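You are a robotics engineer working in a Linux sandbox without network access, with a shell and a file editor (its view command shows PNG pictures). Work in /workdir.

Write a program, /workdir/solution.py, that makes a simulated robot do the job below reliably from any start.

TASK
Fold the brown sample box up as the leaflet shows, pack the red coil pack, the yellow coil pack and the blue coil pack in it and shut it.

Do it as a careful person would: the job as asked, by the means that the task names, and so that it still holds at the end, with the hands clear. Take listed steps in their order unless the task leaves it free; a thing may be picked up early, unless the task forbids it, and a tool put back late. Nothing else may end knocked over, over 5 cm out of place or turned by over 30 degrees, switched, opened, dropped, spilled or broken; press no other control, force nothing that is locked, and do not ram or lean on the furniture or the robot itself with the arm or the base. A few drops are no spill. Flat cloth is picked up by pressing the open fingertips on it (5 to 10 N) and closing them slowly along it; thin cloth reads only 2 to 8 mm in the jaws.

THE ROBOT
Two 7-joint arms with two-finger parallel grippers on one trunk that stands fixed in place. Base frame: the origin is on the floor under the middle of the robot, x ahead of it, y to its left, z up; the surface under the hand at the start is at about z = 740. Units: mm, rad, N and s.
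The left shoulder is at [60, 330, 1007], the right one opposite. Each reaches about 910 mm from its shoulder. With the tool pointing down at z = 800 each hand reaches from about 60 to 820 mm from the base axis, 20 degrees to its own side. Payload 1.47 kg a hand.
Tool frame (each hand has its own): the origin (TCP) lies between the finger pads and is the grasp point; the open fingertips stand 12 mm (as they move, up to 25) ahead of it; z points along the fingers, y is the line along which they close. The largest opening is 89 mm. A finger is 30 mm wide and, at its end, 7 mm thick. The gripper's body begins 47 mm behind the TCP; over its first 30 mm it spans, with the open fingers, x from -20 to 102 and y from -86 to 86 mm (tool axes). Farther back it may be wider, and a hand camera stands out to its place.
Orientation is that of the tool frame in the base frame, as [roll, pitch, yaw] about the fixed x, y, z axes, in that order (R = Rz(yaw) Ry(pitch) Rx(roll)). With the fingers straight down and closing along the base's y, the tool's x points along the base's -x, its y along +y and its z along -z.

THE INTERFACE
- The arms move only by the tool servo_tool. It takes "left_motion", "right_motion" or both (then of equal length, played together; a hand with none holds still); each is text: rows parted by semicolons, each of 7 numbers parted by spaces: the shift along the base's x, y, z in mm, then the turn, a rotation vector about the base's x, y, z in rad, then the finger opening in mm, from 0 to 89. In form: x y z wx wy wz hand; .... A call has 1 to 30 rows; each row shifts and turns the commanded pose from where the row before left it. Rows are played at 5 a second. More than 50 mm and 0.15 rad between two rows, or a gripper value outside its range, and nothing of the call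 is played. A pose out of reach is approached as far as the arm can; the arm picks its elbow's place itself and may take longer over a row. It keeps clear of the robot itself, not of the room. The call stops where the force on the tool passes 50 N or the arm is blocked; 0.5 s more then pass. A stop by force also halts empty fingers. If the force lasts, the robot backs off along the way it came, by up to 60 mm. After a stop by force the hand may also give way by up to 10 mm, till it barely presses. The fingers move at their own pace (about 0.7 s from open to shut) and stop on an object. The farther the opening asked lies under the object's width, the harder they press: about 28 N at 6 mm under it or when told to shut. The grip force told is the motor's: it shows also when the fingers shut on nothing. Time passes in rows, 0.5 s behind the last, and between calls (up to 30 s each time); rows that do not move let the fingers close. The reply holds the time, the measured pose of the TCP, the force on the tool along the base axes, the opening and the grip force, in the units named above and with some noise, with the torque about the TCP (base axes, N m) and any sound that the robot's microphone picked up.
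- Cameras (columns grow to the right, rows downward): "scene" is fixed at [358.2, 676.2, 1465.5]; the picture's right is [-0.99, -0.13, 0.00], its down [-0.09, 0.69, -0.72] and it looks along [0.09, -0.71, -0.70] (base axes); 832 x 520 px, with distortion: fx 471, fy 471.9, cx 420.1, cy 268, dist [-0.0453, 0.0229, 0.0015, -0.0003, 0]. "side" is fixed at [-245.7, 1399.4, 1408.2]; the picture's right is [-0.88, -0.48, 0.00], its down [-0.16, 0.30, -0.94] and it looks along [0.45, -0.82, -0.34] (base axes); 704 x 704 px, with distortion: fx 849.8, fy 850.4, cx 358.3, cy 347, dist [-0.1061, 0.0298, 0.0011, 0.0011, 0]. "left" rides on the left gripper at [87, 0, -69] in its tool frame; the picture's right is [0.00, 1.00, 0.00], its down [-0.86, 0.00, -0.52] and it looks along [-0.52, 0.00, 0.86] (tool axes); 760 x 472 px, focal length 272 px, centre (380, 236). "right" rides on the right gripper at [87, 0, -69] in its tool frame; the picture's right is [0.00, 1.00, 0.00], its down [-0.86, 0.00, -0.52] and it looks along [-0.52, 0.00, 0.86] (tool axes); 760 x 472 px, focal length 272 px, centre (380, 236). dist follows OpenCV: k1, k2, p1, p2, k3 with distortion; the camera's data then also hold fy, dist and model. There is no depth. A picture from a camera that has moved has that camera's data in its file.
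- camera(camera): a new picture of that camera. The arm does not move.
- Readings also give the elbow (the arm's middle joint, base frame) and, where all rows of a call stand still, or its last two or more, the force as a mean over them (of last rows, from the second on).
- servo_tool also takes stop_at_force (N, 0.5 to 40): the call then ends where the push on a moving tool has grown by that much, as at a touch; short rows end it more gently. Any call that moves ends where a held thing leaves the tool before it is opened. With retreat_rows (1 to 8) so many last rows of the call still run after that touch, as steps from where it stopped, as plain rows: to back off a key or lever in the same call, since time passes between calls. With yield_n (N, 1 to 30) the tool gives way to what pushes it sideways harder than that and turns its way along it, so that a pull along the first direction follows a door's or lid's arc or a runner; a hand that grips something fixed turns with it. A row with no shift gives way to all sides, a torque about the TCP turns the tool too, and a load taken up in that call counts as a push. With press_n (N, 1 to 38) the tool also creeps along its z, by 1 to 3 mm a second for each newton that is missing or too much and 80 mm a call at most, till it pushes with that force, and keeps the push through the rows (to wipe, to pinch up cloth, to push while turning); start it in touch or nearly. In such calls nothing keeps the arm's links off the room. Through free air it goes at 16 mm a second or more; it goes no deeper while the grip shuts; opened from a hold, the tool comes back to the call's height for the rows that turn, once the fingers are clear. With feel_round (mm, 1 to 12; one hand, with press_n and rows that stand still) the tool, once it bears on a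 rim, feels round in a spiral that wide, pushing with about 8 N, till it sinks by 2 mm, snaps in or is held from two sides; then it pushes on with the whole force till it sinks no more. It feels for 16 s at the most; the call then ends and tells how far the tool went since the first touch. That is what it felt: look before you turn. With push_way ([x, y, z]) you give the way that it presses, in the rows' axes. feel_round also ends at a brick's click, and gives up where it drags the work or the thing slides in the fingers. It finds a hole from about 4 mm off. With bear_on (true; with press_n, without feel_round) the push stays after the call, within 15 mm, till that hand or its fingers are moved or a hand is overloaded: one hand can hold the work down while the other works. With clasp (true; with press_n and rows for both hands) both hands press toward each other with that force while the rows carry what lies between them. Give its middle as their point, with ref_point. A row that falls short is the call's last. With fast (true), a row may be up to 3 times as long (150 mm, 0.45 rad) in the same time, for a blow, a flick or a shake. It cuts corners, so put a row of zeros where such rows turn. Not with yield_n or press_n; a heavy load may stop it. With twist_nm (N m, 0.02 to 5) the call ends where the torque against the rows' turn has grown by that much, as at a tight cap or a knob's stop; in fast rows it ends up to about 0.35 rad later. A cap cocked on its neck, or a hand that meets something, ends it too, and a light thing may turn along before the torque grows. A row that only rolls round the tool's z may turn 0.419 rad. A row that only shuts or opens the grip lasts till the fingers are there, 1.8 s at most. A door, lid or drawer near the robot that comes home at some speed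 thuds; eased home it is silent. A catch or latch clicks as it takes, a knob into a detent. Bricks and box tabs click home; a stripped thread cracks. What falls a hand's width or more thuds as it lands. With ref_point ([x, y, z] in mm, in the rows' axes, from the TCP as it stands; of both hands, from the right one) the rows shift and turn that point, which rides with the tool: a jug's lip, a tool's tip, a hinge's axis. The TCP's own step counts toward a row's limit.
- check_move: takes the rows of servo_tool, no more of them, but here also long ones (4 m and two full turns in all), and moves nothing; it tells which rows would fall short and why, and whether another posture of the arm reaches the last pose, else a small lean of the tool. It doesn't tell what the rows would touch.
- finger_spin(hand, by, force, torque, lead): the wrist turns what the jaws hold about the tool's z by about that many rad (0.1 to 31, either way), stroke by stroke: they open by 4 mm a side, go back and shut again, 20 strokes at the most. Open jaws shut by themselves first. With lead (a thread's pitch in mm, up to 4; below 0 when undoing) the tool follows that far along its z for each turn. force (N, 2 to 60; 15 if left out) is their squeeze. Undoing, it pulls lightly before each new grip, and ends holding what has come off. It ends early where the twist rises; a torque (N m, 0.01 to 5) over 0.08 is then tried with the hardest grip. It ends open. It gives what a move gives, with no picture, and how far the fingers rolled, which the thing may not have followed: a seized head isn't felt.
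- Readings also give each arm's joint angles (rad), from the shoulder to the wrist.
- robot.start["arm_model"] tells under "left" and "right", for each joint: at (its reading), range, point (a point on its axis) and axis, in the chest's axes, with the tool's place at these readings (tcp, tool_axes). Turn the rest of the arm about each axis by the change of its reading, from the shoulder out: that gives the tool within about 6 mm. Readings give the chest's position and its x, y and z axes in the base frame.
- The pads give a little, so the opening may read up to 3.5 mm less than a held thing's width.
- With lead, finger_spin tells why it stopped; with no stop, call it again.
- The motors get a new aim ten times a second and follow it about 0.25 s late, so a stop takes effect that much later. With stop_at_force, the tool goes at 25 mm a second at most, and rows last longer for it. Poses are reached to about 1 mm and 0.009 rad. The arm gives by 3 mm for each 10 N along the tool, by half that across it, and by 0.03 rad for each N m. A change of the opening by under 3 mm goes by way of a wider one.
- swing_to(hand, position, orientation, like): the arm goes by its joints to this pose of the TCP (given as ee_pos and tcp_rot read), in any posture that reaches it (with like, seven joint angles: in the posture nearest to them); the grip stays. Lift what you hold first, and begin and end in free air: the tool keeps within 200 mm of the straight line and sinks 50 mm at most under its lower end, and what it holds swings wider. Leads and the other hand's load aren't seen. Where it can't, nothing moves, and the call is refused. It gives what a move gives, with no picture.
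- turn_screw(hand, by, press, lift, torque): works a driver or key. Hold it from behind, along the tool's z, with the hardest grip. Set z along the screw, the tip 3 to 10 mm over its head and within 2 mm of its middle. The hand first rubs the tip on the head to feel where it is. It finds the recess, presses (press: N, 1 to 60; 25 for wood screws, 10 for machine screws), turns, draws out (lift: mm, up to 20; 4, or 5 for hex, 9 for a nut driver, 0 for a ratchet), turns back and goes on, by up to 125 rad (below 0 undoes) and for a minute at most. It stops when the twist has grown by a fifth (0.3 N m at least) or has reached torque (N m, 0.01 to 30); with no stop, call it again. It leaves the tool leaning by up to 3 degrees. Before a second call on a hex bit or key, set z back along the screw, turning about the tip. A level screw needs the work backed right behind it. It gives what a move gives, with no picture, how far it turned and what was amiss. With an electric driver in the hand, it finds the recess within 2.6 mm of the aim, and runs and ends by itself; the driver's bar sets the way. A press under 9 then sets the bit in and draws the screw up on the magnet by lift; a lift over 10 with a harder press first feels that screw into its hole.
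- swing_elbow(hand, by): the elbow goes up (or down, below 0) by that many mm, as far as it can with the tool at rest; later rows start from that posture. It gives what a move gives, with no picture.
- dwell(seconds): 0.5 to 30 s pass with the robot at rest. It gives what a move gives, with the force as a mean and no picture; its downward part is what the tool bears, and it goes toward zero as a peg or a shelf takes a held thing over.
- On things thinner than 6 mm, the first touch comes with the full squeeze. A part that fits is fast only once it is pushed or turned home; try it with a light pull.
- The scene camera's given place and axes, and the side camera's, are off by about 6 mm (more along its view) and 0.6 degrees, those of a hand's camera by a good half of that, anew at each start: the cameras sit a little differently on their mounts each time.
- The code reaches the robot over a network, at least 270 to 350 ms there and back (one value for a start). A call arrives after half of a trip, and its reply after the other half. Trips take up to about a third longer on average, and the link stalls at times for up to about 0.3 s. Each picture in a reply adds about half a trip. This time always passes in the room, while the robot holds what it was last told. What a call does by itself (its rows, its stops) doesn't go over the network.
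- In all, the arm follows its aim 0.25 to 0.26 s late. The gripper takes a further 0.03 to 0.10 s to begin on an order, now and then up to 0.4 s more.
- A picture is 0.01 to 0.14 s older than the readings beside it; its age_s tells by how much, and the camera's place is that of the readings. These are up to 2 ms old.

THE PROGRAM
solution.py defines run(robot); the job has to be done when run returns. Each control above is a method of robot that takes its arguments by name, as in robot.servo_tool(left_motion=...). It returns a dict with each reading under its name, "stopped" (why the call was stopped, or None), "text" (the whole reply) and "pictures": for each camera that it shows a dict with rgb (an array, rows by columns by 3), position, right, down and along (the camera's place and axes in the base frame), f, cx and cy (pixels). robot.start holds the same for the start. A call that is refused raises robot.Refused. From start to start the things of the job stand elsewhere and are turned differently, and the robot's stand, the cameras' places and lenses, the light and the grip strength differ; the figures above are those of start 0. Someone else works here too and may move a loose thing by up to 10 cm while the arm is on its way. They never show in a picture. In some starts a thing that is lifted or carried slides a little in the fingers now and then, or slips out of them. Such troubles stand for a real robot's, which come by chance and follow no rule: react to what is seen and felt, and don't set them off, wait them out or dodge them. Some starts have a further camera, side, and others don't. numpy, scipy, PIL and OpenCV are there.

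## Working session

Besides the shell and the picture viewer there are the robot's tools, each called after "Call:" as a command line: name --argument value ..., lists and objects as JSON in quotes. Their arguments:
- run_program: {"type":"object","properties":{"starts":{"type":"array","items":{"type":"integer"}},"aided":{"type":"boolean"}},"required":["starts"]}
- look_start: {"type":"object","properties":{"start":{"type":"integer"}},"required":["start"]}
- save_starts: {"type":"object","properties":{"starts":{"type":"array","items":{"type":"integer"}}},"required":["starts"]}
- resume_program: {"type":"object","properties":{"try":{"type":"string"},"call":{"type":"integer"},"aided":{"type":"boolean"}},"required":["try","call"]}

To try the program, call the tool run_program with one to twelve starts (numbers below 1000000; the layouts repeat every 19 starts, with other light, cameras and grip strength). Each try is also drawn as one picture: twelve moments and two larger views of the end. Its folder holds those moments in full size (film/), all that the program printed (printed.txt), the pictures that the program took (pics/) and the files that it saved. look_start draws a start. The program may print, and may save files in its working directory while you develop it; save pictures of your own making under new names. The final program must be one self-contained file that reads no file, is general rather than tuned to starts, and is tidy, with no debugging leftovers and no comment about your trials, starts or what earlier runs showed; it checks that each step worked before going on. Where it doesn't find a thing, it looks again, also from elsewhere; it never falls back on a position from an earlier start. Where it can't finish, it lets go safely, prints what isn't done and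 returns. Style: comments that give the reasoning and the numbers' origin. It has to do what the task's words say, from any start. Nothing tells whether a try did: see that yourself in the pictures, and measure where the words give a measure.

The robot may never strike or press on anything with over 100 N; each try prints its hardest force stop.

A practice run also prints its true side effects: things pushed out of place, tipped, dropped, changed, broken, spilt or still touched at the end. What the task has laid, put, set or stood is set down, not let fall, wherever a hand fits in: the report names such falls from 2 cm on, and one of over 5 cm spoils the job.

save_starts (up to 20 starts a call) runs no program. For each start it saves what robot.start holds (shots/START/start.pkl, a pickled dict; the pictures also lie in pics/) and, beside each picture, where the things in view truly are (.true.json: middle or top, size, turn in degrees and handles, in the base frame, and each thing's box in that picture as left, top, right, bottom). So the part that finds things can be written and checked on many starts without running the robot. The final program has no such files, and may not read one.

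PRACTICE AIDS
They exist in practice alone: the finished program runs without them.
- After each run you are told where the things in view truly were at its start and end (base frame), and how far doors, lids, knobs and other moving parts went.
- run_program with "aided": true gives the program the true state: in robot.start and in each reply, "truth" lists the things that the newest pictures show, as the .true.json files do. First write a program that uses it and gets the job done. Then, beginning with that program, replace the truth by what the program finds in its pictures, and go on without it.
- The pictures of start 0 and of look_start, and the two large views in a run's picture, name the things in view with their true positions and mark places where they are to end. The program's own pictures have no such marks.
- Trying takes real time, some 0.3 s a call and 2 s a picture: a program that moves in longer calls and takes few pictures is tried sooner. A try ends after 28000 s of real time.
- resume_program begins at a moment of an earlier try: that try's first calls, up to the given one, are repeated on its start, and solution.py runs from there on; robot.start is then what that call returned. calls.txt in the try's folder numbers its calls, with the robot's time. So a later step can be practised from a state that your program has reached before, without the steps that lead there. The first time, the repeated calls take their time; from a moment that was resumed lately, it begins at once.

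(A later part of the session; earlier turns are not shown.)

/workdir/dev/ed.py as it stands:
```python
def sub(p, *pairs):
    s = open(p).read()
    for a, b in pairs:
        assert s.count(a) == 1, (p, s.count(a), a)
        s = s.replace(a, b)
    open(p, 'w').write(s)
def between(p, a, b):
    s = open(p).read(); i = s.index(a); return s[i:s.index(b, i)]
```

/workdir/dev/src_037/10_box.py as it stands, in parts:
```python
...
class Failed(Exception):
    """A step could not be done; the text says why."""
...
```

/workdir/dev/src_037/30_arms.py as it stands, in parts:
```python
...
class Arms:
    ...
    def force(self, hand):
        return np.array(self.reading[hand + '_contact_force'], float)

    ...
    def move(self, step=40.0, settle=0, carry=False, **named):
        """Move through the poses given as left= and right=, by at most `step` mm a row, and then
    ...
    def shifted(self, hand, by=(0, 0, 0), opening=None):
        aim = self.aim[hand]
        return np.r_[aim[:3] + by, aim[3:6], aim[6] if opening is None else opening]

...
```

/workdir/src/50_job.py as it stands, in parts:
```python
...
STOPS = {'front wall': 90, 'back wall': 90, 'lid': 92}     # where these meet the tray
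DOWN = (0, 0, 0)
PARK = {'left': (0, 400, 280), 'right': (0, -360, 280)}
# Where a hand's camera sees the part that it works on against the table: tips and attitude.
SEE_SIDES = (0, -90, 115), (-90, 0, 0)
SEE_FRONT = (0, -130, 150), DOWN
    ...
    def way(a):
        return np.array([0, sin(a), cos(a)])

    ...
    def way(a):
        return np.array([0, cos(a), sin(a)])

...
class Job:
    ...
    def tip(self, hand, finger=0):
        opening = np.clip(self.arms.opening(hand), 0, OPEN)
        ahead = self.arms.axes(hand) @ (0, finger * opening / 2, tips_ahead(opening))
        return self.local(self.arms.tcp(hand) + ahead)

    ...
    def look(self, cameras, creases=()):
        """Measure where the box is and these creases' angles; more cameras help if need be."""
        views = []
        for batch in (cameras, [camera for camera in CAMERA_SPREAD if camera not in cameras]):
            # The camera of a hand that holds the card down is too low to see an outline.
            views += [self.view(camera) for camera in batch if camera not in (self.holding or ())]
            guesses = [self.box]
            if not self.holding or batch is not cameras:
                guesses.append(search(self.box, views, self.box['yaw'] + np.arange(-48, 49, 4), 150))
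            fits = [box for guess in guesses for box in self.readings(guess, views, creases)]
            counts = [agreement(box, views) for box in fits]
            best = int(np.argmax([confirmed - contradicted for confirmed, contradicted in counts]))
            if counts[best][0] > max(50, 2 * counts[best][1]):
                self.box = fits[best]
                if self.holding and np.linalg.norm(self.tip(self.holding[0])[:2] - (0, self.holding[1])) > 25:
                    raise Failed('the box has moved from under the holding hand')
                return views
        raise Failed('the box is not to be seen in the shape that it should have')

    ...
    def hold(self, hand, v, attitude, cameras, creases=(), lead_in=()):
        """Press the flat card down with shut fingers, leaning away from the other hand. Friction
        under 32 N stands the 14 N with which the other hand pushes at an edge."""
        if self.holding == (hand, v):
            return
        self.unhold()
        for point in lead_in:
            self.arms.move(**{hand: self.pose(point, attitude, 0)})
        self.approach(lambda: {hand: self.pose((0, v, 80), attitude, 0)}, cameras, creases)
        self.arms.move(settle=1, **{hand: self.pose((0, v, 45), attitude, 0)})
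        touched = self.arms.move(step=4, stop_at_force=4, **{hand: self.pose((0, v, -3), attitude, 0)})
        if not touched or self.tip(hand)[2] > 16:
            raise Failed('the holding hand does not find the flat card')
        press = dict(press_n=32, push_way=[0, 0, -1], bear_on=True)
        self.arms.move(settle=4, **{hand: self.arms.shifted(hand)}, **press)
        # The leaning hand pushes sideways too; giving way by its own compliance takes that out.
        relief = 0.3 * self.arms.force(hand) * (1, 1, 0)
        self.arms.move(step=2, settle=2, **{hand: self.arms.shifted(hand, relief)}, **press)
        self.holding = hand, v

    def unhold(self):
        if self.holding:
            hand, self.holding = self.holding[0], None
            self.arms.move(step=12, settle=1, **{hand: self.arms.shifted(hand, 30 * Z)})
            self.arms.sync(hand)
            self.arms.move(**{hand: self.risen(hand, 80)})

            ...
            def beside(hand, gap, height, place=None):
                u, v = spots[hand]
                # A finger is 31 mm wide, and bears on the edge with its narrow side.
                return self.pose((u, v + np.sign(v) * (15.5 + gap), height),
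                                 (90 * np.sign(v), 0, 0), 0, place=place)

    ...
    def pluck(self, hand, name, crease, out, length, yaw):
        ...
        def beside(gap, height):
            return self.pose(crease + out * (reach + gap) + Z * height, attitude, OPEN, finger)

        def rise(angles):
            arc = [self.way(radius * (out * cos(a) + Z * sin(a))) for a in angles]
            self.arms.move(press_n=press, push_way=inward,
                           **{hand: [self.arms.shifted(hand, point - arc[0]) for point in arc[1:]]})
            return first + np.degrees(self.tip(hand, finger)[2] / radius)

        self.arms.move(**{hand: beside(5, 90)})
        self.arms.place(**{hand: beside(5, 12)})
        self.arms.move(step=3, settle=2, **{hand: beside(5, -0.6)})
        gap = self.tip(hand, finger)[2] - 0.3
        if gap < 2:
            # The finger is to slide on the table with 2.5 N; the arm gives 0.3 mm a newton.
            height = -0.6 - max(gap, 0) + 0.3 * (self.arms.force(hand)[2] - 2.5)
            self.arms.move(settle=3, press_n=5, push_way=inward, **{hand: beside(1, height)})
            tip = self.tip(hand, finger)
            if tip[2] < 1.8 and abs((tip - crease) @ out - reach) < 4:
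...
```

```bash
cd /workdir && for d in runs/039_*; do echo $d; grep TEST $d/log.txt | sed 's/  */ /g; s/\. / /g; s/\.\]/]/g; s/\[ /[/g' | cut -c6-130; done
```

```text
runs/039_start107
A 0 moved [-0.6 -0.2 0.1] [-2.6 -1.5 7.7] F [-5 -3 32] [-7 -4 33] [13 2 0]
A 1 moved [3.1 1.4 -0.2] [5 -0.9 3.4] F [-7 -3 32] [-2 -1 31] [-11 -0 -2]
A 2 moved [-1.4 -0.4 -0.1] [-3.7 -2.2 7.3] F [-2 -2 31] [-3 -3 33] [12 2 -1]
A 3 moved [1.7 0.8 0.3] [3.2 -0.6 2.9] F [-3 -3 32] [-0 -2 29] [-12 -0 -1]
A 4 moved [-1.2 -0.7 -0.1] [-3.6 -2.7 7.2] F [-1 -3 34] [-3 -0 32] [13 1 -1]
A 5 moved [1.3 0.6 -0 ] [3.8 -0.6 4.8] F [-2 -1 32] [0 -2 31] [-13 -2 0]
A 6 moved [-1.5 -0.5 0.1] [-3.9 -3 6.1] F [-0 -2 32] [-2 -2 31] [12 2 -1]
A 7 moved [1.7 0.2 -0.1] [3.4 -0.7 3.6] F [-2 -2 31] [0 -2 31] [-12 -1 -1]
B 0 moved [-0.7 -0.5 0 ] [-2.4 -1.9 8 ] F [-4 -3 31] [-7 -3 32] [13 3 -1]
B 1 moved [0.5 0.2 0 ] [1.3 0.3 3 ] F [2 -4 31] [5 -5 30] [-14 -2 -0]
B 2 moved [-1 -0.6 0 ] [-2.9 -2.1 6.5] F [-2 -1 32] [-5 -3 34] [14 2 -0]
B 3 moved [0.4 0.2 0 ] [1.2 -0.3 3.2] F [3 -5 32] [5 -4 30] [-14 0 -1]
B 4 moved [-0.8 -0.7 0 ] [-2.6 -2.2 6.6] F [-3 -2 33] [-5 -2 33] [13 2 -1]
B 5 moved [0.5 0.2 0.2] [1.4 -0.1 3.7] F [2 -5 32] [4 -6 31] [-14 1 -1]
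B 6 moved [-0.8 -0.5 -0 ] [-2.6 -2.2 7.2] F [-3 -2 32] [-4 -2 33] [14 2 -1]
B 7 moved [0.7 0.9 0.2] [2 -0.3 3.9] F [2 -6 32] [4 -5 31] [-13 1 -1]
C 0 moved [-1.6 -0.4 0.1] [-4.9 -3 5.9] F [-4 -1 24] [-6 -1 25] [11 -2 -0]
C 1 moved [3.6 1.6 0.1] [6.9 -1 3.2] F [-4 -0 22] [1 1 24] [-12 -1 -1]
C 2 moved [-2.6 -0.6 -0 ] [-5 -3.1 6.8] F [0 -0 25] [-3 0 25] [12 -0 -2]
C 3 moved [2.9 0.8 -0.4] [5.2 -1.2 2.2] F [-3 0 24] [2 1 22] [-12 -2 -2]
C 4 moved [-2.8 -0.8 0.1] [-6.2 -3.9 7 ] F [2 1 23] [-3 -0 24] [11 -2 -2]
C 5 moved [2.6 1 0.3] [5.2 -1.4 3.5] F [-3 0 24] [1 -0 23] [-12 -1 -1]
C 6 moved [-2.8 -0.6 -0 ] [-5.9 -3.6 6.7] F [1 -0 24] [-4 -1 24] [12 -1 -2]
C 7 moved [2.3 0.6 -0.3] [5.1 -1.6 2.8] F [-2 1 23] [2 0 24] [-13 -1 -0]
D 0 moved [-1.3 -0.1 0.1] [-4.1 -2.4 6.6] F [-3 -2 24] [-6 -0 24] [12 -0 -1]
D 1 moved [0.9 1.4 0.1] [3.6 -1.2 3.9] F [3 -3 24] [3 -3 26] [-11 2 -1]
D 2 moved [-1.5 -1.1 -0.2] [-4.2 -3.3 6 ] F [-2 1 25] [-4 0 24] [12 0 -1]
D 3 moved [0.9 1.2 -0 ] [3.3 -0.8 3 ] F [3 -3 24] [3 -1 25] [-12 2 -1]
D 4 moved [-1.6 -0.9 -0.1] [-3.9 -3.2 6.4] F [-4 -1 26] [-6 0 23] [12 -2 -1]
D 5 moved [1 1 -0] [3.2 -0.9 3.8] F [4 -4 23] [5 -3 21] [-12 -1 -1]
D 6 moved [-1.8 -1.1 -0.1] [-4.6 -3.9 7.4] F [-3 1 25] [-6 -1 24] [12 -1 -1]
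D 7 moved [1.2 0.9 -0.2] [3.8 -1.1 3.6] F [3 -4 24] [4 -2 23] [-12 0 -1]
runs/039_start208
A 0 moved [-0.3 -0.5 0 ] [-2.4 -1.6 8.9] F [-5 3 31] [-6 0 32] [14 1 -1]
A 1 moved [3 0.3 -0.2] [5.6 -1.4 4.6] F [-6 0 32] [-2 1 32] [-12 -1 -1]
A 2 moved [-1.2 -0.7 0.2] [-3 -1.9 7.4] F [-1 1 33] [-3 0 33] [13 2 -1]
A 3 moved [1.6 0.1 -0 ] [3.6 -0.4 3.5] F [-2 -1 33] [-0 0 31] [-13 -1 -0]
A 4 moved [-1.4 -0.4 -0.1] [-4.3 -2.1 8.5] F [-1 -0 32] [-3 -1 34] [12 -0 -1]
A 5 moved [1.4 0.3 -0.2] [4.6 -1.3 2.4] F [-3 -0 32] [0 0 31] [-13 -1 -2]
A 6 moved [-1.7 -0.3 0.1] [-4.4 -2.1 8.7] F [0 -0 32] [-3 -1 33] [12 2 -0]
A 7 moved [2.1 0.2 0.2] [4 -1.8 3.4] F [-2 -1 32] [1 -1 30] [-12 0 -1]
B 0 moved [-0.5 -0.4 -0 ] [-2.6 -1.3 8.7] F [-6 0 30] [-7 -1 32] [13 0 -1]
B 1 moved [0.6 -0.1 0 ] [1.7 -0.9 3.7] F [3 -1 32] [4 -1 30] [-13 -1 -1]
B 2 moved [-0.9 -0.5 0 ] [-2.8 -1.4 7.4] F [-2 -2 32] [-3 -2 32] [13 2 -2]
B 3 moved [0.5 -0 0 ] [1 -0.5 3.5] F [4 -2 31] [5 -2 32] [-14 1 -1]
B 4 moved [-0.5 0.1 -0 ] [-3.2 -1.3 9 ] F [-3 -2 31] [-4 -1 32] [12 1 -2]
B 5 moved [0.6 -0.1 0 ] [1.5 -0.7 3.4] F [4 -1 31] [4 -2 32] [-13 1 -1]
B 6 moved [-1 -0.1 -0 ] [-3.3 -1.1 8.5] F [-4 -2 33] [-4 -2 32] [12 1 -0]
B 7 moved [0.7 0 0 ] [2.2 -0.9 3.1] F [2 -2 31] [3 -2 32] [-14 1 -1]
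C 0 moved [-0.7 -0.5 -0 ] [-14.9 -0.3 6.3] F [-4 -1 24] [-5 2 26] [0 0 -0]
C 1 moved [3.5 0.9 -0.1] [6.4 -1.7 3.7] F [-2 -0 24] [-0 1 24] [-10 -2 -1]
C 2 moved [-2 -0.3 0 ] [-14.2 0.3 6.1] F [-0 0 24] [-2 -0 22] [0 0 -0]
C 3 moved [2.5 0.3 -0.1] [5.4 -1.6 4 ] F [-1 0 23] [3 -0 23] [-12 -2 -1]
C 4 moved [-2.6 -0.4 -0.1] [-14.2 0.3 6.6] F [2 -1 23] [-1 -1 23] [0 0 0]
C 5 moved [2.5 0.5 0.3] [5.6 -1.9 3.3] F [-2 -2 23] [2 1 24] [-12 -1 -1]
C 6 moved [-2.8 -0.4 -0.2] [-14.3 -0.2 6.5] F [2 0 24] [-2 0 25] [1 -1 0]
C 7 moved [2.8 0.5 0.2] [5.1 -1.3 2.9] F [-2 -1 23] [3 0 23] [-11 -3 -1]
D 0 moved [-1.4 -0.2 0 ] [-13.4 0.1 4.9] F [-3 -1 24] [-5 -0 24] [1 -0 0]
D 1 moved [0.8 0.1 -0.1] [3.3 -0.8 4.1] F [2 -0 24] [5 1 23] [-13 -0 -1]
D 2 moved [-1.1 -0.5 0.1] [-15.7 1.4 4.7] F [-3 -0 25] [-4 -1 22] [-0 1 0]
D 3 moved [0.6 0.2 0 ] [4.1 -1.7 4.2] F [3 -1 23] [4 -0 23] [-12 -1 -0]
D 4 moved [-1.2 -0.2 -0 ] [-4.6 -2.4 7.2] F [-3 -1 24] [-4 -0 23] [12 0 -1]
D 5 moved [0.8 0.2 0 ] [4 -1.6 4 ] F [3 -0 24] [4 -0 23] [-12 -1 -1]
D 6 moved [-1.4 -0.6 0.1] [-4.3 -3.2 6.6] F [-2 0 23] [-6 -1 26] [12 0 0]
D 7 moved [1.4 0.4 0 ] [3.3 -1 4 ] F [3 -0 24] [3 -2 24] [-12 -1 -1]
```

```bash
cd /workdir && python3 - <<'EOF'
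import cv2,numpy as np
a=cv2.imread('runs/036_start107/room.png'); a=cv2.rotate(a[::-1],cv2.ROTATE_90_COUNTERCLOCKWISE)
import glob
s=cv2.imread(sorted(glob.glob('runs/036_start107/pics/*_scene.png'))[0])
a=cv2.resize(a,(832,int(a.shape[0]*832/a.shape[1])))
cv2.imwrite('pics/m.png',np.vstack([a,s]))
EOF
grep -h SURVEY runs/03[67]*/log.txt | sed 's/\]  \[.*workable/]/' | tr '\n' ';'
```

```text
SURVEY [419.6 109.3 -14. ] False [414. 128.   0.];SURVEY [438.1  63.8 -11.8] False [378. 144.   0.];SURVEY [464.2 137.  -13.5] False [414. 136.   0.];SURVEY [467.3 164.3  14.4] False [450. 160.   0.];SURVEY [549.2  44.4  29.3] False [462. 128.   0.];SURVEY [487.8 240.8  32.6] False [426. 168.   0.];SURVEY [354.6   7.    9. ] False [360. 280.  -3.];SURVEY [438.1 200.2 -13. ] False [408. 152.   0.];SURVEY [486.6 241.5  32.7] False [414. 176.   0.];SURVEY [438.3 199.9 -13.1] False [408. 152.   0.];SURVEY [356.3 131.1   9.6] False [372. 128.   0.];SURVEY [527.2  96.7 -11. ] False [468. 128.   0.];SURVEY [410.9 237.6 -30. ] False [420. 168.   0.];SURVEY [490.9 175.6  13.5] False [414. 136.   0.];SURVEY [369.9  82.4 -18.6] False [384. 128.   0.];SURVEY [400.7  11.3  -7.1] False [414. 168.  -3.];SURVEY [414.7 153.5 -31.1] False [414. 144.   0.];SURVEY [419.4 192.9  14.7] False [402. 128.   0.];
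```

View /workdir/pics/m.png

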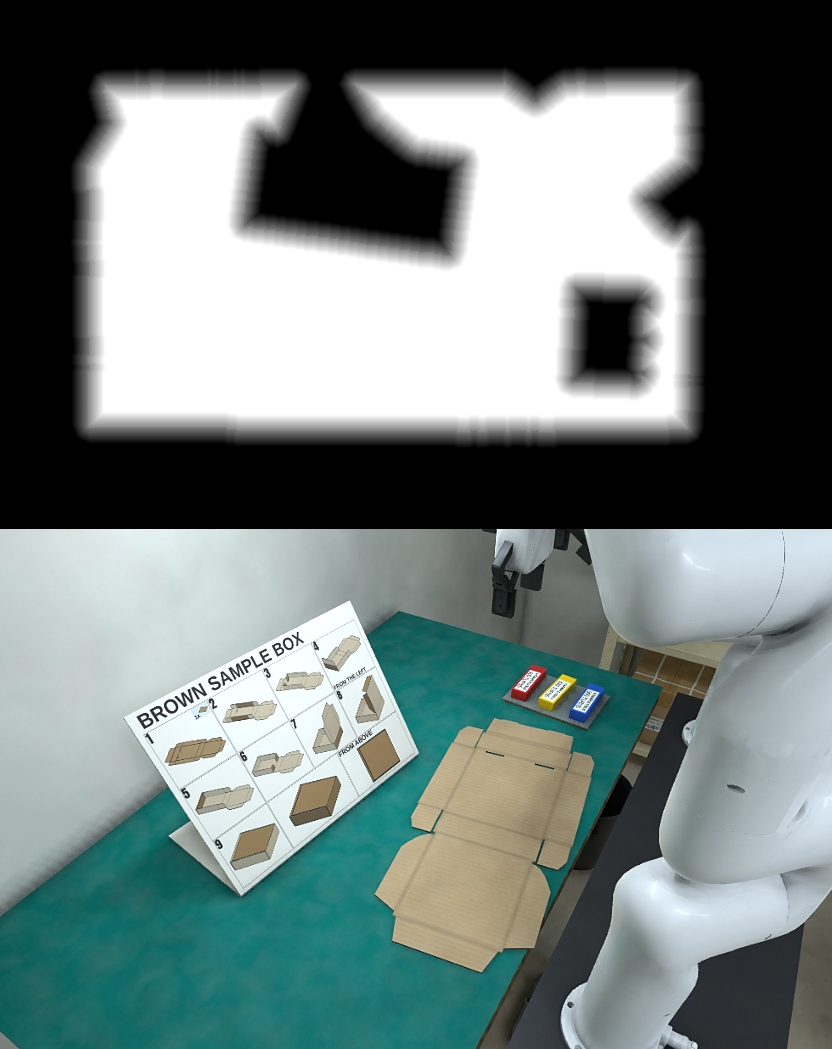

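```bash
cd /workdir && cat > /tmp/e.py <<'EOF'
exec(open('dev/ed.py').read())
J='src/50_job.py'
sub(J,
("""DOWN = (0, 0, 0)
""","""DOWN = (0, 0, 0)
# Friction under 32 N stands most of the 15 N with which the other hand pushes at an edge.
HOLD = dict(press_n=32, push_way=[0, 0, -1], bear_on=True)
"""),
("""leaning away from the other hand. Friction
        under 32 N stands the 14 N with which the other hand pushes at an edge.\"\"\"""","""leaning away from the other hand.\"\"\""""),
("""        press = dict(press_n=32, push_way=[0, 0, -1], bear_on=True)
        self.arms.move(settle=4, **{hand: self.arms.shifted(hand)}, **press)
""","""        self.arms.move(settle=4, **{hand: self.arms.shifted(hand)}, **HOLD)
"""),
("""relief)}, **press)
        self.holding = hand, v
""","""relief)}, **HOLD)
        self.holding = hand, v

    def brace(self, way):
        \"\"\"Pull the held card this way with 4 N, against a push that is to come. That takes up the
        play in the arm's joints, through which the card would slide and end with a jerk.\"\"\"
        hand = self.holding[0]
        for _ in range(6):
            lack = 4 + self.arms.force(hand) @ way
            if lack < 1:
                return
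            pulled = self.arms.shifted(hand, way * min(1.5, 0.25 * lack))
            self.arms.move(step=1, settle=1, **{hand: pulled}, **HOLD)
"""),
("""        self.arms.move(**{hand: beside(5, 90)})
""","""        self.brace(self.way(out))
        self.arms.move(**{hand: beside(5, 90)})
"""),
("""                if self.holding and np.linalg.norm(self.tip(self.holding[0])[:2] - (0, self.holding[1])) > 25:
                    raise Failed('the box has moved from under the holding hand')
""","""                if self.holding:
                    hand, v = self.holding
                    if np.linalg.norm(self.tip(hand)[:2] - (0, v)) > 25:
                        raise Failed('the box has moved from under the holding hand')
"""),
)
EOF
python3 /tmp/e.py; ./mk.sh dev/harness.py
```

```text
1669 solution.py
```

Call:
run_program --starts '[301,208,107,302,303,304]' --aided true

```text
start 301: the program ran to its end; ended at 1007 s after 501 calls; force stops 0; side effects: none; picture: runs/040_start301/film.png
truly, at the start (base frame, mm): brown sample box middle [411.0, 236.0, 741.0], turned -30.0 degrees; red coil pack middle [518.0, -118.0, 757.0], turned 161.0 degrees; brown sample box inside top [411.0, 238.0, 743.0], turned -30.0 degrees; yellow coil pack middle [495.0, -180.0, 757.0], turned 156.0 degrees; blue coil pack middle [471.0, -242.0, 757.0], turned 160.0 degrees; sample board middle [495.0, -180.0, 743.0], turned 159.0 degrees; brown sample box front wall middle [353.0, 136.0, 741.0], turned to -0.0 degrees (shut 90.0, open 0.0); brown sample box wall top middle [339.0, 112.0, 741.0], turned to -0.0 degrees (shut 90.0, open 0.0); brown sample box inner wall middle [325.0, 89.0, 741.0], turned to 0.0 degrees (shut 90.0, open 0.0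); brown sample box right front ear middle [447.0, 79.0, 741.0], turned to -0.0 degrees (shut 90.0, open 0.0); brown sample box left front ear middle [256.0, 190.0, 741.0], turned to -0.0 degrees (shut 90.0, open 0.0); brown sample box right side middle [506.0, 181.0, 741.0], turned to 0.0 degrees (shut 90.0, open 0.0); brown sample box left side middle [315.0, 291.0, 741.0], turned to 0.0 degrees (shut 90.0, open 0.0); brown sample box back wall middle [468.0, 336.0, 741.0], turned to -0.0 degrees (shut 90.0, open 0.0); brown sample box right back ear middle [564.0, 281.0, 741.0], turned to 0.0 degrees (shut 90.0, open 0.0); brown sample box left back ear middle [373.0, 391.0, 741.0], turned to 0.0 degrees (shut 90.0, open 0.0)
truly, at the end (base frame, mm): brown sample box middle [413.0, 152.0, 741.0], turned -4.0 degrees; red coil pack middle [409.0, 108.0, 754.0], turned 176.0 degrees; brown sample box inside top [413.0, 154.0, 743.0], turned -4.0 degrees; yellow coil pack middle [414.0, 155.0, 754.0], turned 176.0 degrees; blue coil pack middle [417.0, 210.0, 754.0], turned 176.0 degrees; brown sample box wall top middle [407.0, 64.0, 790.0], turned to 86.3 degrees (shut 90.0, open 0.0); brown sample box front wall middle [407.0, 61.0, 766.0], turned to 89.4 degrees (shut 90.0, open 0.0); brown sample box inner wall middle [407.0, 68.0, 766.0], turned to 92.8 degrees (shut 90.0, open 0.0); brown sample box lid flap middle [407.0, 72.0, 763.0], turned to 85.1 degrees (shut 90.0, open 0.0); brown sample box right front ear middle [464.0, 60.0, 766.0], turned to 89.6 degrees (shut 90.0, open 0.0); brown sample box left front ear middle [350.0, 68.0, 766.0], turned to 89.6 degrees (shut 90.0, open 0.0); brown sample box lid middle [414.0, 159.0, 786.0], turned to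 94.6 degrees (shut 90.0, open 0.0); brown sample box right side middle [500.0, 146.0, 766.0], turned to 89.6 degrees (shut 90.0, open 0.0); brown sample box right lid wing middle [496.0, 151.0, 767.0], turned to 87.8 degrees (shut 90.0, open 0.0); brown sample box left side middle [327.0, 159.0, 766.0], turned to 89.6 degrees (shut 90.0, open 0.0); brown sample box left lid wing middle [331.0, 163.0, 767.0], turned to 87.8 degrees (shut 90.0, open 0.0)
truly, parts that move: brown sample box front wall turns from 90 (shut) to 0 (open) degrees: -0 at the start, -0.1 to 90.7 on the way, 89.4 at the end; brown sample box wall top turns from 90 (shut) to 0 (open) degrees: -0 at the start, -0 to 98 on the way, 86.3 at the end; brown sample box inner wall turns from 90 (shut) to 0 (open) degrees: 0 at the start, 0 to 109.8 on the way, 92.8 at the end; brown sample box right front ear turns from 90 (shut) to 0 (open) degrees: -0 at the start, -27.6 to 139.8 on the way, 89.6 at the end; brown sample box left front ear turns from 90 (shut) to 0 (open) degrees: -0 at the start, -49 to 137.3 on the way, 89.6 at the end; brown sample box right side turns from 90 (shut) to 0 (open) degrees: 0 at the start, 0 to 146.1 on the way, 89.6 at the end; brown sample box left side turns from 90 (shut) to 0 (open) degrees: 0 at the start, 0 to 151.9 on the way, 89.6 at the end; brown sample box back wall turns from 90 (shut) to 0 (open) degrees: -0 at the start, -0 to 90.5 on the way, 87.5 at the end
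The box is folded, packed and shut.
t=1006 fw=89 iw=93 lfe=90 llw=88 ls=90 lid=95 lf=85 rfe=90 rlw=88 rs=90 wt=86

start 208: the program ran to its end; ended at 1046 s after 502 calls; force stops 0; side effects: none; picture: runs/040_start208/film.png
truly, at the start (base frame, mm): brown sample box middle [370.0, 82.0, 741.0], turned -18.0 degrees; red coil pack middle [347.0, -223.0, 757.0], turned -160.0 degrees; brown sample box inside top [370.0, 84.0, 743.0], turned -18.0 degrees; yellow coil pack middle [367.0, -286.0, 757.0], turned -165.0 degrees; blue coil pack middle [388.0, -349.0, 757.0], turned -161.0 degrees; sample board middle [367.0, -286.0, 743.0], turned -162.0 degrees; box leaflet middle [693.0, 91.0, 873.0], turned -90.0 degrees; brown sample box right side middle [475.0, 47.0, 741.0], turned to 0.0 degrees (shut 90.0, open 0.0); brown sample box right front ear middle [437.0, -64.0, 741.0], turned to -0.0 degrees (shut 90.0, open 0.0); brown sample box right back ear middle [511.0, 157.0, 741.0], turned to 0.0 degrees (shut 90.0, open 0.0); brown sample box inner wall middle [316.0, -79.0, 741.0], turned to 0.0 degrees (shut 90.0, open 0.0); brown sample box front wall middle [333.0, -28.0, 741.0], turned to -0.0 degrees (shut 90.0, open 0.0); brown sample box wall top middle [324.0, -53.0, 741.0], turned to -0.0 degrees (shut 90.0, open 0.0); brown sample box back wall middle [406.0, 192.0, 741.0], turned to -0.0 degrees (shut 90.0, open 0.0); brown sample box right lid wing middle [538.0, 268.0, 741.0], turned to 0.0 degrees (shut 90.0, open 0.0); brown sample box left side middle [265.0, 117.0, 741.0], turned to 0.0 degrees (shut 90.0, open 0.0)
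truly, at the end (base frame, mm): brown sample box middle [388.0, 118.0, 741.0], turned 0.0 degrees; red coil pack middle [388.0, 72.0, 754.0], turned -180.0 degrees; brown sample box inside top [388.0, 120.0, 743.0], turned 0.0 degrees; yellow coil pack middle [390.0, 120.0, 754.0], turned -180.0 degrees; blue coil pack middle [391.0, 173.0, 754.0], turned 0.0 degrees; brown sample box wall top middle [388.0, 30.0, 790.0], turned to 84.3 degrees (shut 90.0, open 0.0); brown sample box front wall middle [388.0, 27.0, 766.0], turned to 89.4 degrees (shut 90.0, open 0.0); brown sample box inner wall middle [388.0, 34.0, 767.0], turned to 94.8 degrees (shut 90.0, open 0.0); brown sample box lid flap middle [388.0, 38.0, 763.0], turned to 85.0 degrees (shut 90.0, open 0.0); brown sample box left front ear middle [330.0, 30.0, 766.0], turned to 89.6 degrees (shut 90.0, open 0.0); brown sample box right front ear middle [445.0, 30.0, 766.0], turned to 89.6 degrees (shut 90.0, open 0.0); brown sample box lid middle [388.0, 126.0, 786.0], turned to 94.7 degrees (shut 90.0, open 0.0); brown sample box left side middle [301.0, 118.0, 766.0], turned to 89.7 degrees (shut 90.0, open 0.0); brown sample box left lid wing middle [305.0, 123.0, 767.0], turned to 87.8 degrees (shut 90.0, open 0.0); brown sample box right lid wing middle [469.0, 123.0, 767.0], turned to 92.6 degrees (shut 90.0, open 0.0); brown sample box right side middle [474.0, 118.0, 766.0], turned to 89.6 degrees (shut 90.0, open 0.0)
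truly, parts that move: brown sample box right side turns from 90 (shut) to 0 (open) degrees: 0 at the start, 0 to 145.8 on the way, 89.6 at the end; brown sample box right front ear turns from 90 (shut) to 0 (open) degrees: -0 at the start, -26.9 to 134.9 on the way, 89.6 at the end; brown sample box right back ear turns from 90 (shut) to 0 (open) degrees: 0 at the start, -26.9 to 138.2 on the way, 89.4 at the end; brown sample box inner wall turns from 90 (shut) to 0 (open) degrees: 0 at the start, 0 to 109.9 on the way, 94.8 at the end; brown sample box front wall turns from 90 (shut) to 0 (open) degrees: -0 at the start, -0.1 to 90.7 on the way, 89.4 at the end; brown sample box wall top turns from 90 (shut) to 0 (open) degrees: -0 at the start, -0 to 97.3 on the way, 84.3 at the end; brown sample box back wall turns from 90 (shut) to 0 (open) degrees: -0 at the start, -0 to 90.5 on the way, 87.5 at the end; brown sample box right lid wing turns from 90 (shut) to 0 (open) degrees: 0 at the start, 0 to 156.5 on the way, 92.6 at the end
Could not shut the box: the lid does not stay shut.
The box is folded, packed and shut.
t=1045 fw=89 iw=95 lfe=90 llw=88 ls=90 lid=95 lf=85 rfe=90 rlw=93 rs=90 wt=84

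start 107: the program ran to its end; ended at 1001 s after 472 calls; force stops 0; side effects: none; picture: runs/040_start107/film.png
truly, at the start (base frame, mm): brown sample box middle [354.0, 6.0, 741.0], turned 9.0 degrees; red coil pack middle [447.0, -305.0, 757.0], turned 90.0 degrees; brown sample box inside top [354.0, 8.0, 743.0], turned 9.0 degrees; yellow coil pack middle [381.0, -302.0, 757.0], turned 85.0 degrees; blue coil pack middle [315.0, -299.0, 757.0], turned 89.0 degrees; sample board middle [381.0, -302.0, 743.0], turned 88.0 degrees; brown sample box front wall middle [372.0, -108.0, 741.0], turned to -0.0 degrees (shut 90.0, open 0.0); brown sample box right side middle [463.0, 24.0, 741.0], turned to 0.0 degrees (shut 90.0, open 0.0); brown sample box wall top middle [376.0, -135.0, 741.0], turned to -0.0 degrees (shut 90.0, open 0.0); brown sample box right front ear middle [481.0, -92.0, 741.0], turned to -0.0 degrees (shut 90.0, open 0.0); brown sample box inner wall middle [380.0, -162.0, 741.0], turned to 0.0 degrees (shut 90.0, open 0.0); brown sample box left side middle [245.0, -11.0, 741.0], turned to 0.0 degrees (shut 90.0, open 0.0); brown sample box back wall middle [336.0, 121.0, 741.0], turned to -0.0 degrees (shut 90.0, open 0.0); brown sample box left front ear middle [263.0, -127.0, 741.0], turned to -0.0 degrees (shut 90.0, open 0.0); brown sample box right back ear middle [445.0, 137.0, 741.0], turned to 0.0 degrees (shut 90.0, open 0.0); brown sample box left back ear middle [227.0, 103.0, 741.0], turned to 0.0 degrees (shut 90.0, open 0.0)
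truly, at the end (base frame, mm): brown sample box middle [366.0, 212.0, 741.0], turned -3.0 degrees; red coil pack middle [364.0, 162.0, 754.0], turned 177.0 degrees; brown sample box inside top [366.0, 213.0, 743.0], turned -3.0 degrees; yellow coil pack middle [368.0, 217.0, 754.0], turned 177.0 degrees; blue coil pack middle [372.0, 271.0, 754.0], turned 177.0 degrees; brown sample box wall top middle [361.0, 123.0, 790.0], turned to 84.8 degrees (shut 90.0, open 0.0); brown sample box front wall middle [360.0, 120.0, 766.0], turned to 89.4 degrees (shut 90.0, open 0.0); brown sample box inner wall middle [361.0, 127.0, 766.0], turned to 94.3 degrees (shut 90.0, open 0.0); brown sample box lid flap middle [361.0, 131.0, 763.0], turned to 85.6 degrees (shut 90.0, open 0.0); brown sample box right front ear middle [418.0, 120.0, 766.0], turned to 89.6 degrees (shut 90.0, open 0.0); brown sample box left front ear middle [304.0, 127.0, 765.0], turned to 89.6 degrees (shut 90.0, open 0.0); brown sample box lid middle [366.0, 218.0, 786.0], turned to 94.2 degrees (shut 90.0, open 0.0); brown sample box right side middle [452.0, 207.0, 766.0], turned to 89.6 degrees (shut 90.0, open 0.0); brown sample box right lid wing middle [448.0, 211.0, 767.0], turned to 87.8 degrees (shut 90.0, open 0.0); brown sample box left side middle [280.0, 216.0, 766.0], turned to 90.5 degrees (shut 90.0, open 0.0); brown sample box left lid wing middle [283.0, 220.0, 767.0], turned to 87.9 degrees (shut 90.0, open 0.0)
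truly, parts that move: brown sample box front wall turns from 90 (shut) to 0 (open) degrees: -0 at the start, -0.1 to 90.7 on the way, 89.4 at the end; brown sample box right side turns from 90 (shut) to 0 (open) degrees: 0 at the start, 0 to 144.4 on the way, 89.6 at the end; brown sample box wall top turns from 90 (shut) to 0 (open) degrees: -0 at the start, -0 to 97.2 on the way, 84.8 at the end; brown sample box right front ear turns from 90 (shut) to 0 (open) degrees: -0 at the start, -23 to 138.1 on the way, 89.6 at the end; brown sample box inner wall turns from 90 (shut) to 0 (open) degrees: 0 at the start, 0 to 109.4 on the way, 94.3 at the end; brown sample box left side turns from 90 (shut) to 0 (open) degrees: 0 at the start, 0 to 153.9 on the way, 90.5 at the end; brown sample box back wall turns from 90 (shut) to 0 (open) degrees: -0 at the start, -0 to 90.5 on the way, 87.9 at the end; brown sample box left front ear turns from 90 (shut) to 0 (open) degrees: -0 at the start, -55.7 to 137.8 on the way, 89.6 at the end
The box is folded, packed and shut.
t=999 fw=89 iw=94 lfe=90 llw=88 ls=90 lid=94 lf=86 rfe=90 rlw=88 rs=90 wt=85

start 302: the program ran to its end; ended at 1031 s after 489 calls; force stops 0; side effects: none; picture: runs/040_start302/film.png
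truly, at the start (base frame, mm): brown sample box middle [491.0, 174.0, 741.0], turned 14.0 degrees; red coil pack middle [554.0, -221.0, 757.0], turned 72.0 degrees; brown sample box inside top [491.0, 175.0, 743.0], turned 14.0 degrees; yellow coil pack middle [491.0, -198.0, 757.0], turned 67.0 degrees; blue coil pack middle [429.0, -176.0, 757.0], turned 71.0 degrees; brown sample box left side middle [384.0, 148.0, 741.0], turned to 0.0 degrees (shut 90.0, open 0.0); brown sample box left front ear middle [411.0, 34.0, 741.0], turned to -0.0 degrees (shut 90.0, open 0.0); sample board middle [491.0, -198.0, 743.0], turned 70.0 degrees; brown sample box left back ear middle [357.0, 260.0, 741.0], turned to 0.0 degrees (shut 90.0, open 0.0); brown sample box front wall middle [518.0, 61.0, 741.0], turned to -0.0 degrees (shut 90.0, open 0.0); brown sample box wall top middle [525.0, 35.0, 741.0], turned to -0.0 degrees (shut 90.0, open 0.0); brown sample box inner wall middle [531.0, 8.0, 741.0], turned to 0.0 degrees (shut 90.0, open 0.0); brown sample box back wall middle [464.0, 286.0, 741.0], turned to -0.0 degrees (shut 90.0, open 0.0); brown sample box right side middle [599.0, 200.0, 741.0], turned to 0.0 degrees (shut 90.0, open 0.0); brown sample box right front ear middle [626.0, 85.0, 741.0], turned to -0.0 degrees (shut 90.0, open 0.0); brown sample box left lid wing middle [340.0, 373.0, 741.0], turned to 0.0 degrees (shut 90.0, open 0.0)
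truly, at the end (base frame, mm): brown sample box middle [413.0, 133.0, 741.0], turned 0.0 degrees; red coil pack middle [413.0, 86.0, 754.0], turned 180.0 degrees; brown sample box inside top [413.0, 135.0, 743.0], turned 0.0 degrees; yellow coil pack middle [410.0, 139.0, 754.0], turned 179.0 degrees; blue coil pack middle [416.0, 191.0, 754.0], turned -180.0 degrees; brown sample box wall top middle [412.0, 45.0, 790.0], turned to 86.4 degrees (shut 90.0, open 0.0); brown sample box front wall middle [412.0, 42.0, 766.0], turned to 89.4 degrees (shut 90.0, open 0.0); brown sample box inner wall middle [412.0, 49.0, 766.0], turned to 92.8 degrees (shut 90.0, open 0.0); brown sample box lid flap middle [412.0, 53.0, 763.0], turned to 85.1 degrees (shut 90.0, open 0.0); brown sample box right front ear middle [469.0, 45.0, 766.0], turned to 89.6 degrees (shut 90.0, open 0.0); brown sample box left front ear middle [355.0, 45.0, 766.0], turned to 89.6 degrees (shut 90.0, open 0.0); brown sample box lid middle [413.0, 140.0, 786.0], turned to 94.6 degrees (shut 90.0, open 0.0); brown sample box right side middle [499.0, 133.0, 766.0], turned to 89.6 degrees (shut 90.0, open 0.0); brown sample box right lid wing middle [494.0, 137.0, 767.0], turned to 90.7 degrees (shut 90.0, open 0.0); brown sample box left side middle [326.0, 134.0, 766.0], turned to 89.6 degrees (shut 90.0, open 0.0); brown sample box left lid wing middle [330.0, 139.0, 767.0], turned to 87.9 degrees (shut 90.0, open 0.0)
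truly, parts that move: brown sample box left side turns from 90 (shut) to 0 (open) degrees: 0 at the start, 0 to 154.8 on the way, 89.6 at the end; brown sample box left front ear turns from 90 (shut) to 0 (open) degrees: -0 at the start, -59.2 to 138.7 on the way, 89.6 at the end; brown sample box left back ear turns from 90 (shut) to 0 (open) degrees: 0 at the start, -59.1 to 138.2 on the way, 89.4 at the end; brown sample box front wall turns from 90 (shut) to 0 (open) degrees: -0 at the start, -0.1 to 90.7 on the way, 89.4 at the end; brown sample box wall top turns from 90 (shut) to 0 (open) degrees: -0 at the start, -0 to 97.9 on the way, 86.4 at the end; brown sample box inner wall turns from 90 (shut) to 0 (open) degrees: 0 at the start, 0 to 109.2 on the way, 92.8 at the end; brown sample box back wall turns from 90 (shut) to 0 (open) degrees: -0 at the start, -0 to 90.5 on the way, 87.5 at the end; brown sample box right side turns from 90 (shut) to 0 (open) degrees: 0 at the start, 0 to 146.6 on the way, 89.6 at the end
The box is folded, packed and shut.
t=1029 fw=89 iw=93 lfe=90 llw=88 ls=90 lid=95 lf=85 rfe=90 rlw=91 rs=90 wt=86

start 303: the program ran to its end; ended at 832 s after 410 calls; force stops 0; side effects: none; picture: runs/040_start303/film.png
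truly, at the start (base frame, mm): brown sample box middle [370.0, 82.0, 741.0], turned -18.0 degrees; red coil pack middle [347.0, -223.0, 757.0], turned -160.0 degrees; brown sample box inside top [370.0, 84.0, 743.0], turned -18.0 degrees; yellow coil pack middle [367.0, -286.0, 757.0], turned -165.0 degrees; blue coil pack middle [388.0, -349.0, 757.0], turned -161.0 degrees; sample board middle [367.0, -286.0, 743.0], turned -162.0 degrees; brown sample box right side middle [475.0, 47.0, 741.0], turned to 0.0 degrees (shut 90.0, open 0.0); brown sample box front wall middle [333.0, -28.0, 741.0], turned to -0.0 degrees (shut 90.0, open 0.0); brown sample box wall top middle [324.0, -53.0, 741.0], turned to -0.0 degrees (shut 90.0, open 0.0); brown sample box back wall middle [406.0, 192.0, 741.0], turned to -0.0 degrees (shut 90.0, open 0.0); brown sample box left side middle [265.0, 117.0, 741.0], turned to 0.0 degrees (shut 90.0, open 0.0); brown sample box right front ear middle [437.0, -64.0, 741.0], turned to -0.0 degrees (shut 90.0, open 0.0); brown sample box right back ear middle [511.0, 157.0, 741.0], turned to 0.0 degrees (shut 90.0, open 0.0); brown sample box inner wall middle [316.0, -79.0, 741.0], turned to 0.0 degrees (shut 90.0, open 0.0); brown sample box left front ear middle [228.0, 6.0, 741.0], turned to -0.0 degrees (shut 90.0, open 0.0); brown sample box left back ear middle [301.0, 227.0, 741.0], turned to 0.0 degrees (shut 90.0, open 0.0)
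truly, at the end (base frame, mm): brown sample box middle [388.0, 126.0, 741.0], turned -2.0 degrees; red coil pack middle [347.0, -223.0, 757.0], turned -160.0 degrees; brown sample box inside top [388.0, 128.0, 743.0], turned -2.0 degrees; yellow coil pack middle [367.0, -286.0, 757.0], turned -165.0 degrees; blue coil pack middle [388.0, -349.0, 757.0], turned -161.0 degrees; sample board middle [367.0, -286.0, 743.0], turned -162.0 degrees; brown sample box lid flap middle [401.0, 458.0, 742.0], turned to 0.1 degrees (shut 90.0, open 0.0); brown sample box lid middle [397.0, 352.0, 742.0], turned to -0.1 degrees (shut 90.0, open 0.0); brown sample box wall top middle [383.0, 5.0, 783.0], turned to 44.2 degrees (shut 90.0, open 0.0); brown sample box inner wall middle [384.0, 28.0, 794.0], turned to 64.9 degrees (shut 90.0, open 0.0); brown sample box right lid wing middle [498.0, 351.0, 742.0], turned to -0.0 degrees (shut 90.0, open 0.0); brown sample box left lid wing middle [297.0, 359.0, 742.0], turned to -0.0 degrees (shut 90.0, open 0.0); brown sample box front wall middle [384.0, 20.0, 761.0], turned to 52.1 degrees (shut 90.0, open 0.0); brown sample box right front ear middle [443.0, 33.0, 767.0], turned to 84.7 degrees (shut 90.0, open 0.0); brown sample box left front ear middle [328.0, 39.0, 765.0], turned to 88.5 degrees (shut 90.0, open 0.0); brown sample box right back ear middle [486.0, 237.0, 765.0], turned to -11.9 degrees (shut 90.0, open 0.0)
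truly, parts that move: brown sample box right side turns from 90 (shut) to 0 (open) degrees: 0 at the start, 0 to 146.6 on the way, 86.6 at the end; brown sample box front wall turns from 90 (shut) to 0 (open) degrees: -0 at the start, -0.1 to 90.7 on the way, 52.1 at the end; brown sample box wall top turns from 90 (shut) to 0 (open) degrees: -0 at the start, -0 to 92 on the way, 44.2 at the end; brown sample box back wall turns from 90 (shut) to 0 (open) degrees: -0 at the start, -0 to 2.1 on the way, 0.1 at the end; brown sample box left side turns from 90 (shut) to 0 (open) degrees: 0 at the start, 0 to 157.7 on the way, 91.4 at the end; brown sample box right front ear turns from 90 (shut) to 0 (open) degrees: -0 at the start, -27.9 to 138.4 on the way, 84.7 at the end; brown sample box right back ear turns from 90 (shut) to 0 (open) degrees: 0 at the start, -27.9 to 0.1 on the way, -11.9 at the end; brown sample box inner wall turns from 90 (shut) to 0 (open) degrees: 0 at the start, 0 to 110.2 on the way, 64.9 at the end
Could not fold the front wall up and roll it over: the inner wall does not go down behind the ears.
Could not fold the front wall up and roll it over: the rolled front wall springs open again.
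Could not fold the front wall up and roll it over: the inner wall does not go down behind the ears.
Could not fold the front wall up and roll it over: the rolled front wall springs open again.
Not done: fold the front wall up and roll it over; fold the back ears in; fold the back wall up; fold the wings and the flap; lay the tray down; pack the red coil pack; pack the yellow coil pack; pack the blue coil pack; swing the lid over; shut the box.
t=832 fw=52 iw=65 lfe=88 rbe=-12 rfe=85 wt=44

start 304: the program ran to its end; ended at 1021 s after 500 calls; force stops 0; side effects: none; picture: runs/040_start304/film.png
truly, at the start (base frame, mm): brown sample box middle [401.0, 12.0, 741.0], turned -7.0 degrees; red coil pack middle [563.0, -335.0, 757.0], turned 69.0 degrees; brown sample box inside top [401.0, 13.0, 743.0], turned -7.0 degrees; yellow coil pack middle [503.0, -308.0, 757.0], turned 64.0 degrees; blue coil pack middle [442.0, -282.0, 757.0], turned 68.0 degrees; sample board middle [503.0, -308.0, 743.0], turned 67.0 degrees; brown sample box right side middle [511.0, -2.0, 741.0], turned to 0.0 degrees (shut 90.0, open 0.0); brown sample box right back ear middle [525.0, 112.0, 741.0], turned to 0.0 degrees (shut 90.0, open 0.0); brown sample box back wall middle [415.0, 126.0, 741.0], turned to -0.0 degrees (shut 90.0, open 0.0); brown sample box right front ear middle [496.0, -119.0, 741.0], turned to -0.0 degrees (shut 90.0, open 0.0); brown sample box front wall middle [386.0, -103.0, 741.0], turned to -0.0 degrees (shut 90.0, open 0.0); brown sample box wall top middle [383.0, -131.0, 741.0], turned to -0.0 degrees (shut 90.0, open 0.0); brown sample box left side middle [291.0, 25.0, 741.0], turned to 0.0 degrees (shut 90.0,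 open 0.0); brown sample box inner wall middle [380.0, -157.0, 741.0], turned to 0.0 degrees (shut 90.0, open 0.0); brown sample box left back ear middle [305.0, 140.0, 741.0], turned to 0.0 degrees (shut 90.0, open 0.0); brown sample box left front ear middle [277.0, -91.0, 741.0], turned to -0.0 degrees (shut 90.0, open 0.0)
truly, at the end (base frame, mm): brown sample box middle [413.0, 146.0, 741.0], turned -3.0 degrees; red coil pack middle [409.0, 99.0, 754.0], turned 177.0 degrees; brown sample box inside top [413.0, 148.0, 743.0], turned -3.0 degrees; yellow coil pack middle [412.0, 149.0, 754.0], turned 176.0 degrees; blue coil pack middle [416.0, 202.0, 754.0], turned 177.0 degrees; brown sample box wall top middle [407.0, 58.0, 790.0], turned to 86.0 degrees (shut 90.0, open 0.0); brown sample box front wall middle [407.0, 54.0, 766.0], turned to 89.4 degrees (shut 90.0, open 0.0); brown sample box inner wall middle [408.0, 61.0, 766.0], turned to 93.1 degrees (shut 90.0, open 0.0); brown sample box lid flap middle [408.0, 66.0, 763.0], turned to 85.0 degrees (shut 90.0, open 0.0); brown sample box left front ear middle [350.0, 61.0, 766.0], turned to 89.6 degrees (shut 90.0, open 0.0); brown sample box right front ear middle [465.0, 54.0, 766.0], turned to 89.6 degrees (shut 90.0, open 0.0); brown sample box lid middle [413.0, 153.0, 786.0], turned to 94.7 degrees (shut 90.0, open 0.0); brown sample box left side middle [326.0, 151.0, 766.0], turned to 89.6 degrees (shut 90.0, open 0.0); brown sample box left lid wing middle [330.0, 156.0, 767.0], turned to 87.8 degrees (shut 90.0, open 0.0); brown sample box right lid wing middle [494.0, 146.0, 767.0], turned to 92.0 degrees (shut 90.0, open 0.0); brown sample box right side middle [499.0, 141.0, 766.0],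 turned to 89.6 degrees (shut 90.0, open 0.0)
truly, parts that move: brown sample box right side turns from 90 (shut) to 0 (open) degrees: 0 at the start, 0 to 145.2 on the way, 89.6 at the end; brown sample box right back ear turns from 90 (shut) to 0 (open) degrees: 0 at the start, -25.1 to 137.9 on the way, 89.4 at the end; brown sample box back wall turns from 90 (shut) to 0 (open) degrees: -0 at the start, -0.1 to 90.5 on the way, 87.5 at the end; brown sample box right front ear turns from 90 (shut) to 0 (open) degrees: -0 at the start, -25.1 to 163.3 on the way, 89.6 at the end; brown sample box front wall turns from 90 (shut) to 0 (open) degrees: -0 at the start, -0.1 to 90.7 on the way, 89.4 at the end; brown sample box wall top turns from 90 (shut) to 0 (open) degrees: -0 at the start, -0 to 98.2 on the way, 86 at the end; brown sample box left side turns from 90 (shut) to 0 (open) degrees: 0 at the start, 0 to 153.2 on the way, 89.6 at the end; brown sample box inner wall turns from 90 (shut) to 0 (open) degrees: 0 at the start, 0 to 110.1 on the way, 93.1 at the end
The box is folded, packed and shut.
t=1019 fw=89 iw=93 lfe=90 llw=88 ls=90 lid=95 lf=85 rfe=90 rlw=92 rs=90 wt=86
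```

```bash
cd /workdir; ls; wc -l src/*.py; cat mk.sh; ls runs | tail -20
```

```text
__pycache__
dev
last.sh
lay.py
mk.sh
pics
rect.py
runs
shots
show.sh
solution.py
src
start0
  120 src/10_box.py
  343 src/20_vision.py
  141 src/30_arms.py
   82 src/40_plan.py
  902 src/50_job.py
 1588 total
#!/bin/bash
# ./mk.sh [harness files]: src/*.py + extras -> solution.py
cd /workdir; cat src/*.py "$@" > solution.py; python3 -m py_compile solution.py; wc -l solution.py
037_start203
037_start204
037_start205
037_start206
037_start207
037_start208
037_start209
037_start210
037_start211
038_start207
038_start208
038_start301
039_start107
039_start208
040_start107
040_start208
040_start301
040_start302
040_start303
040_start304
```

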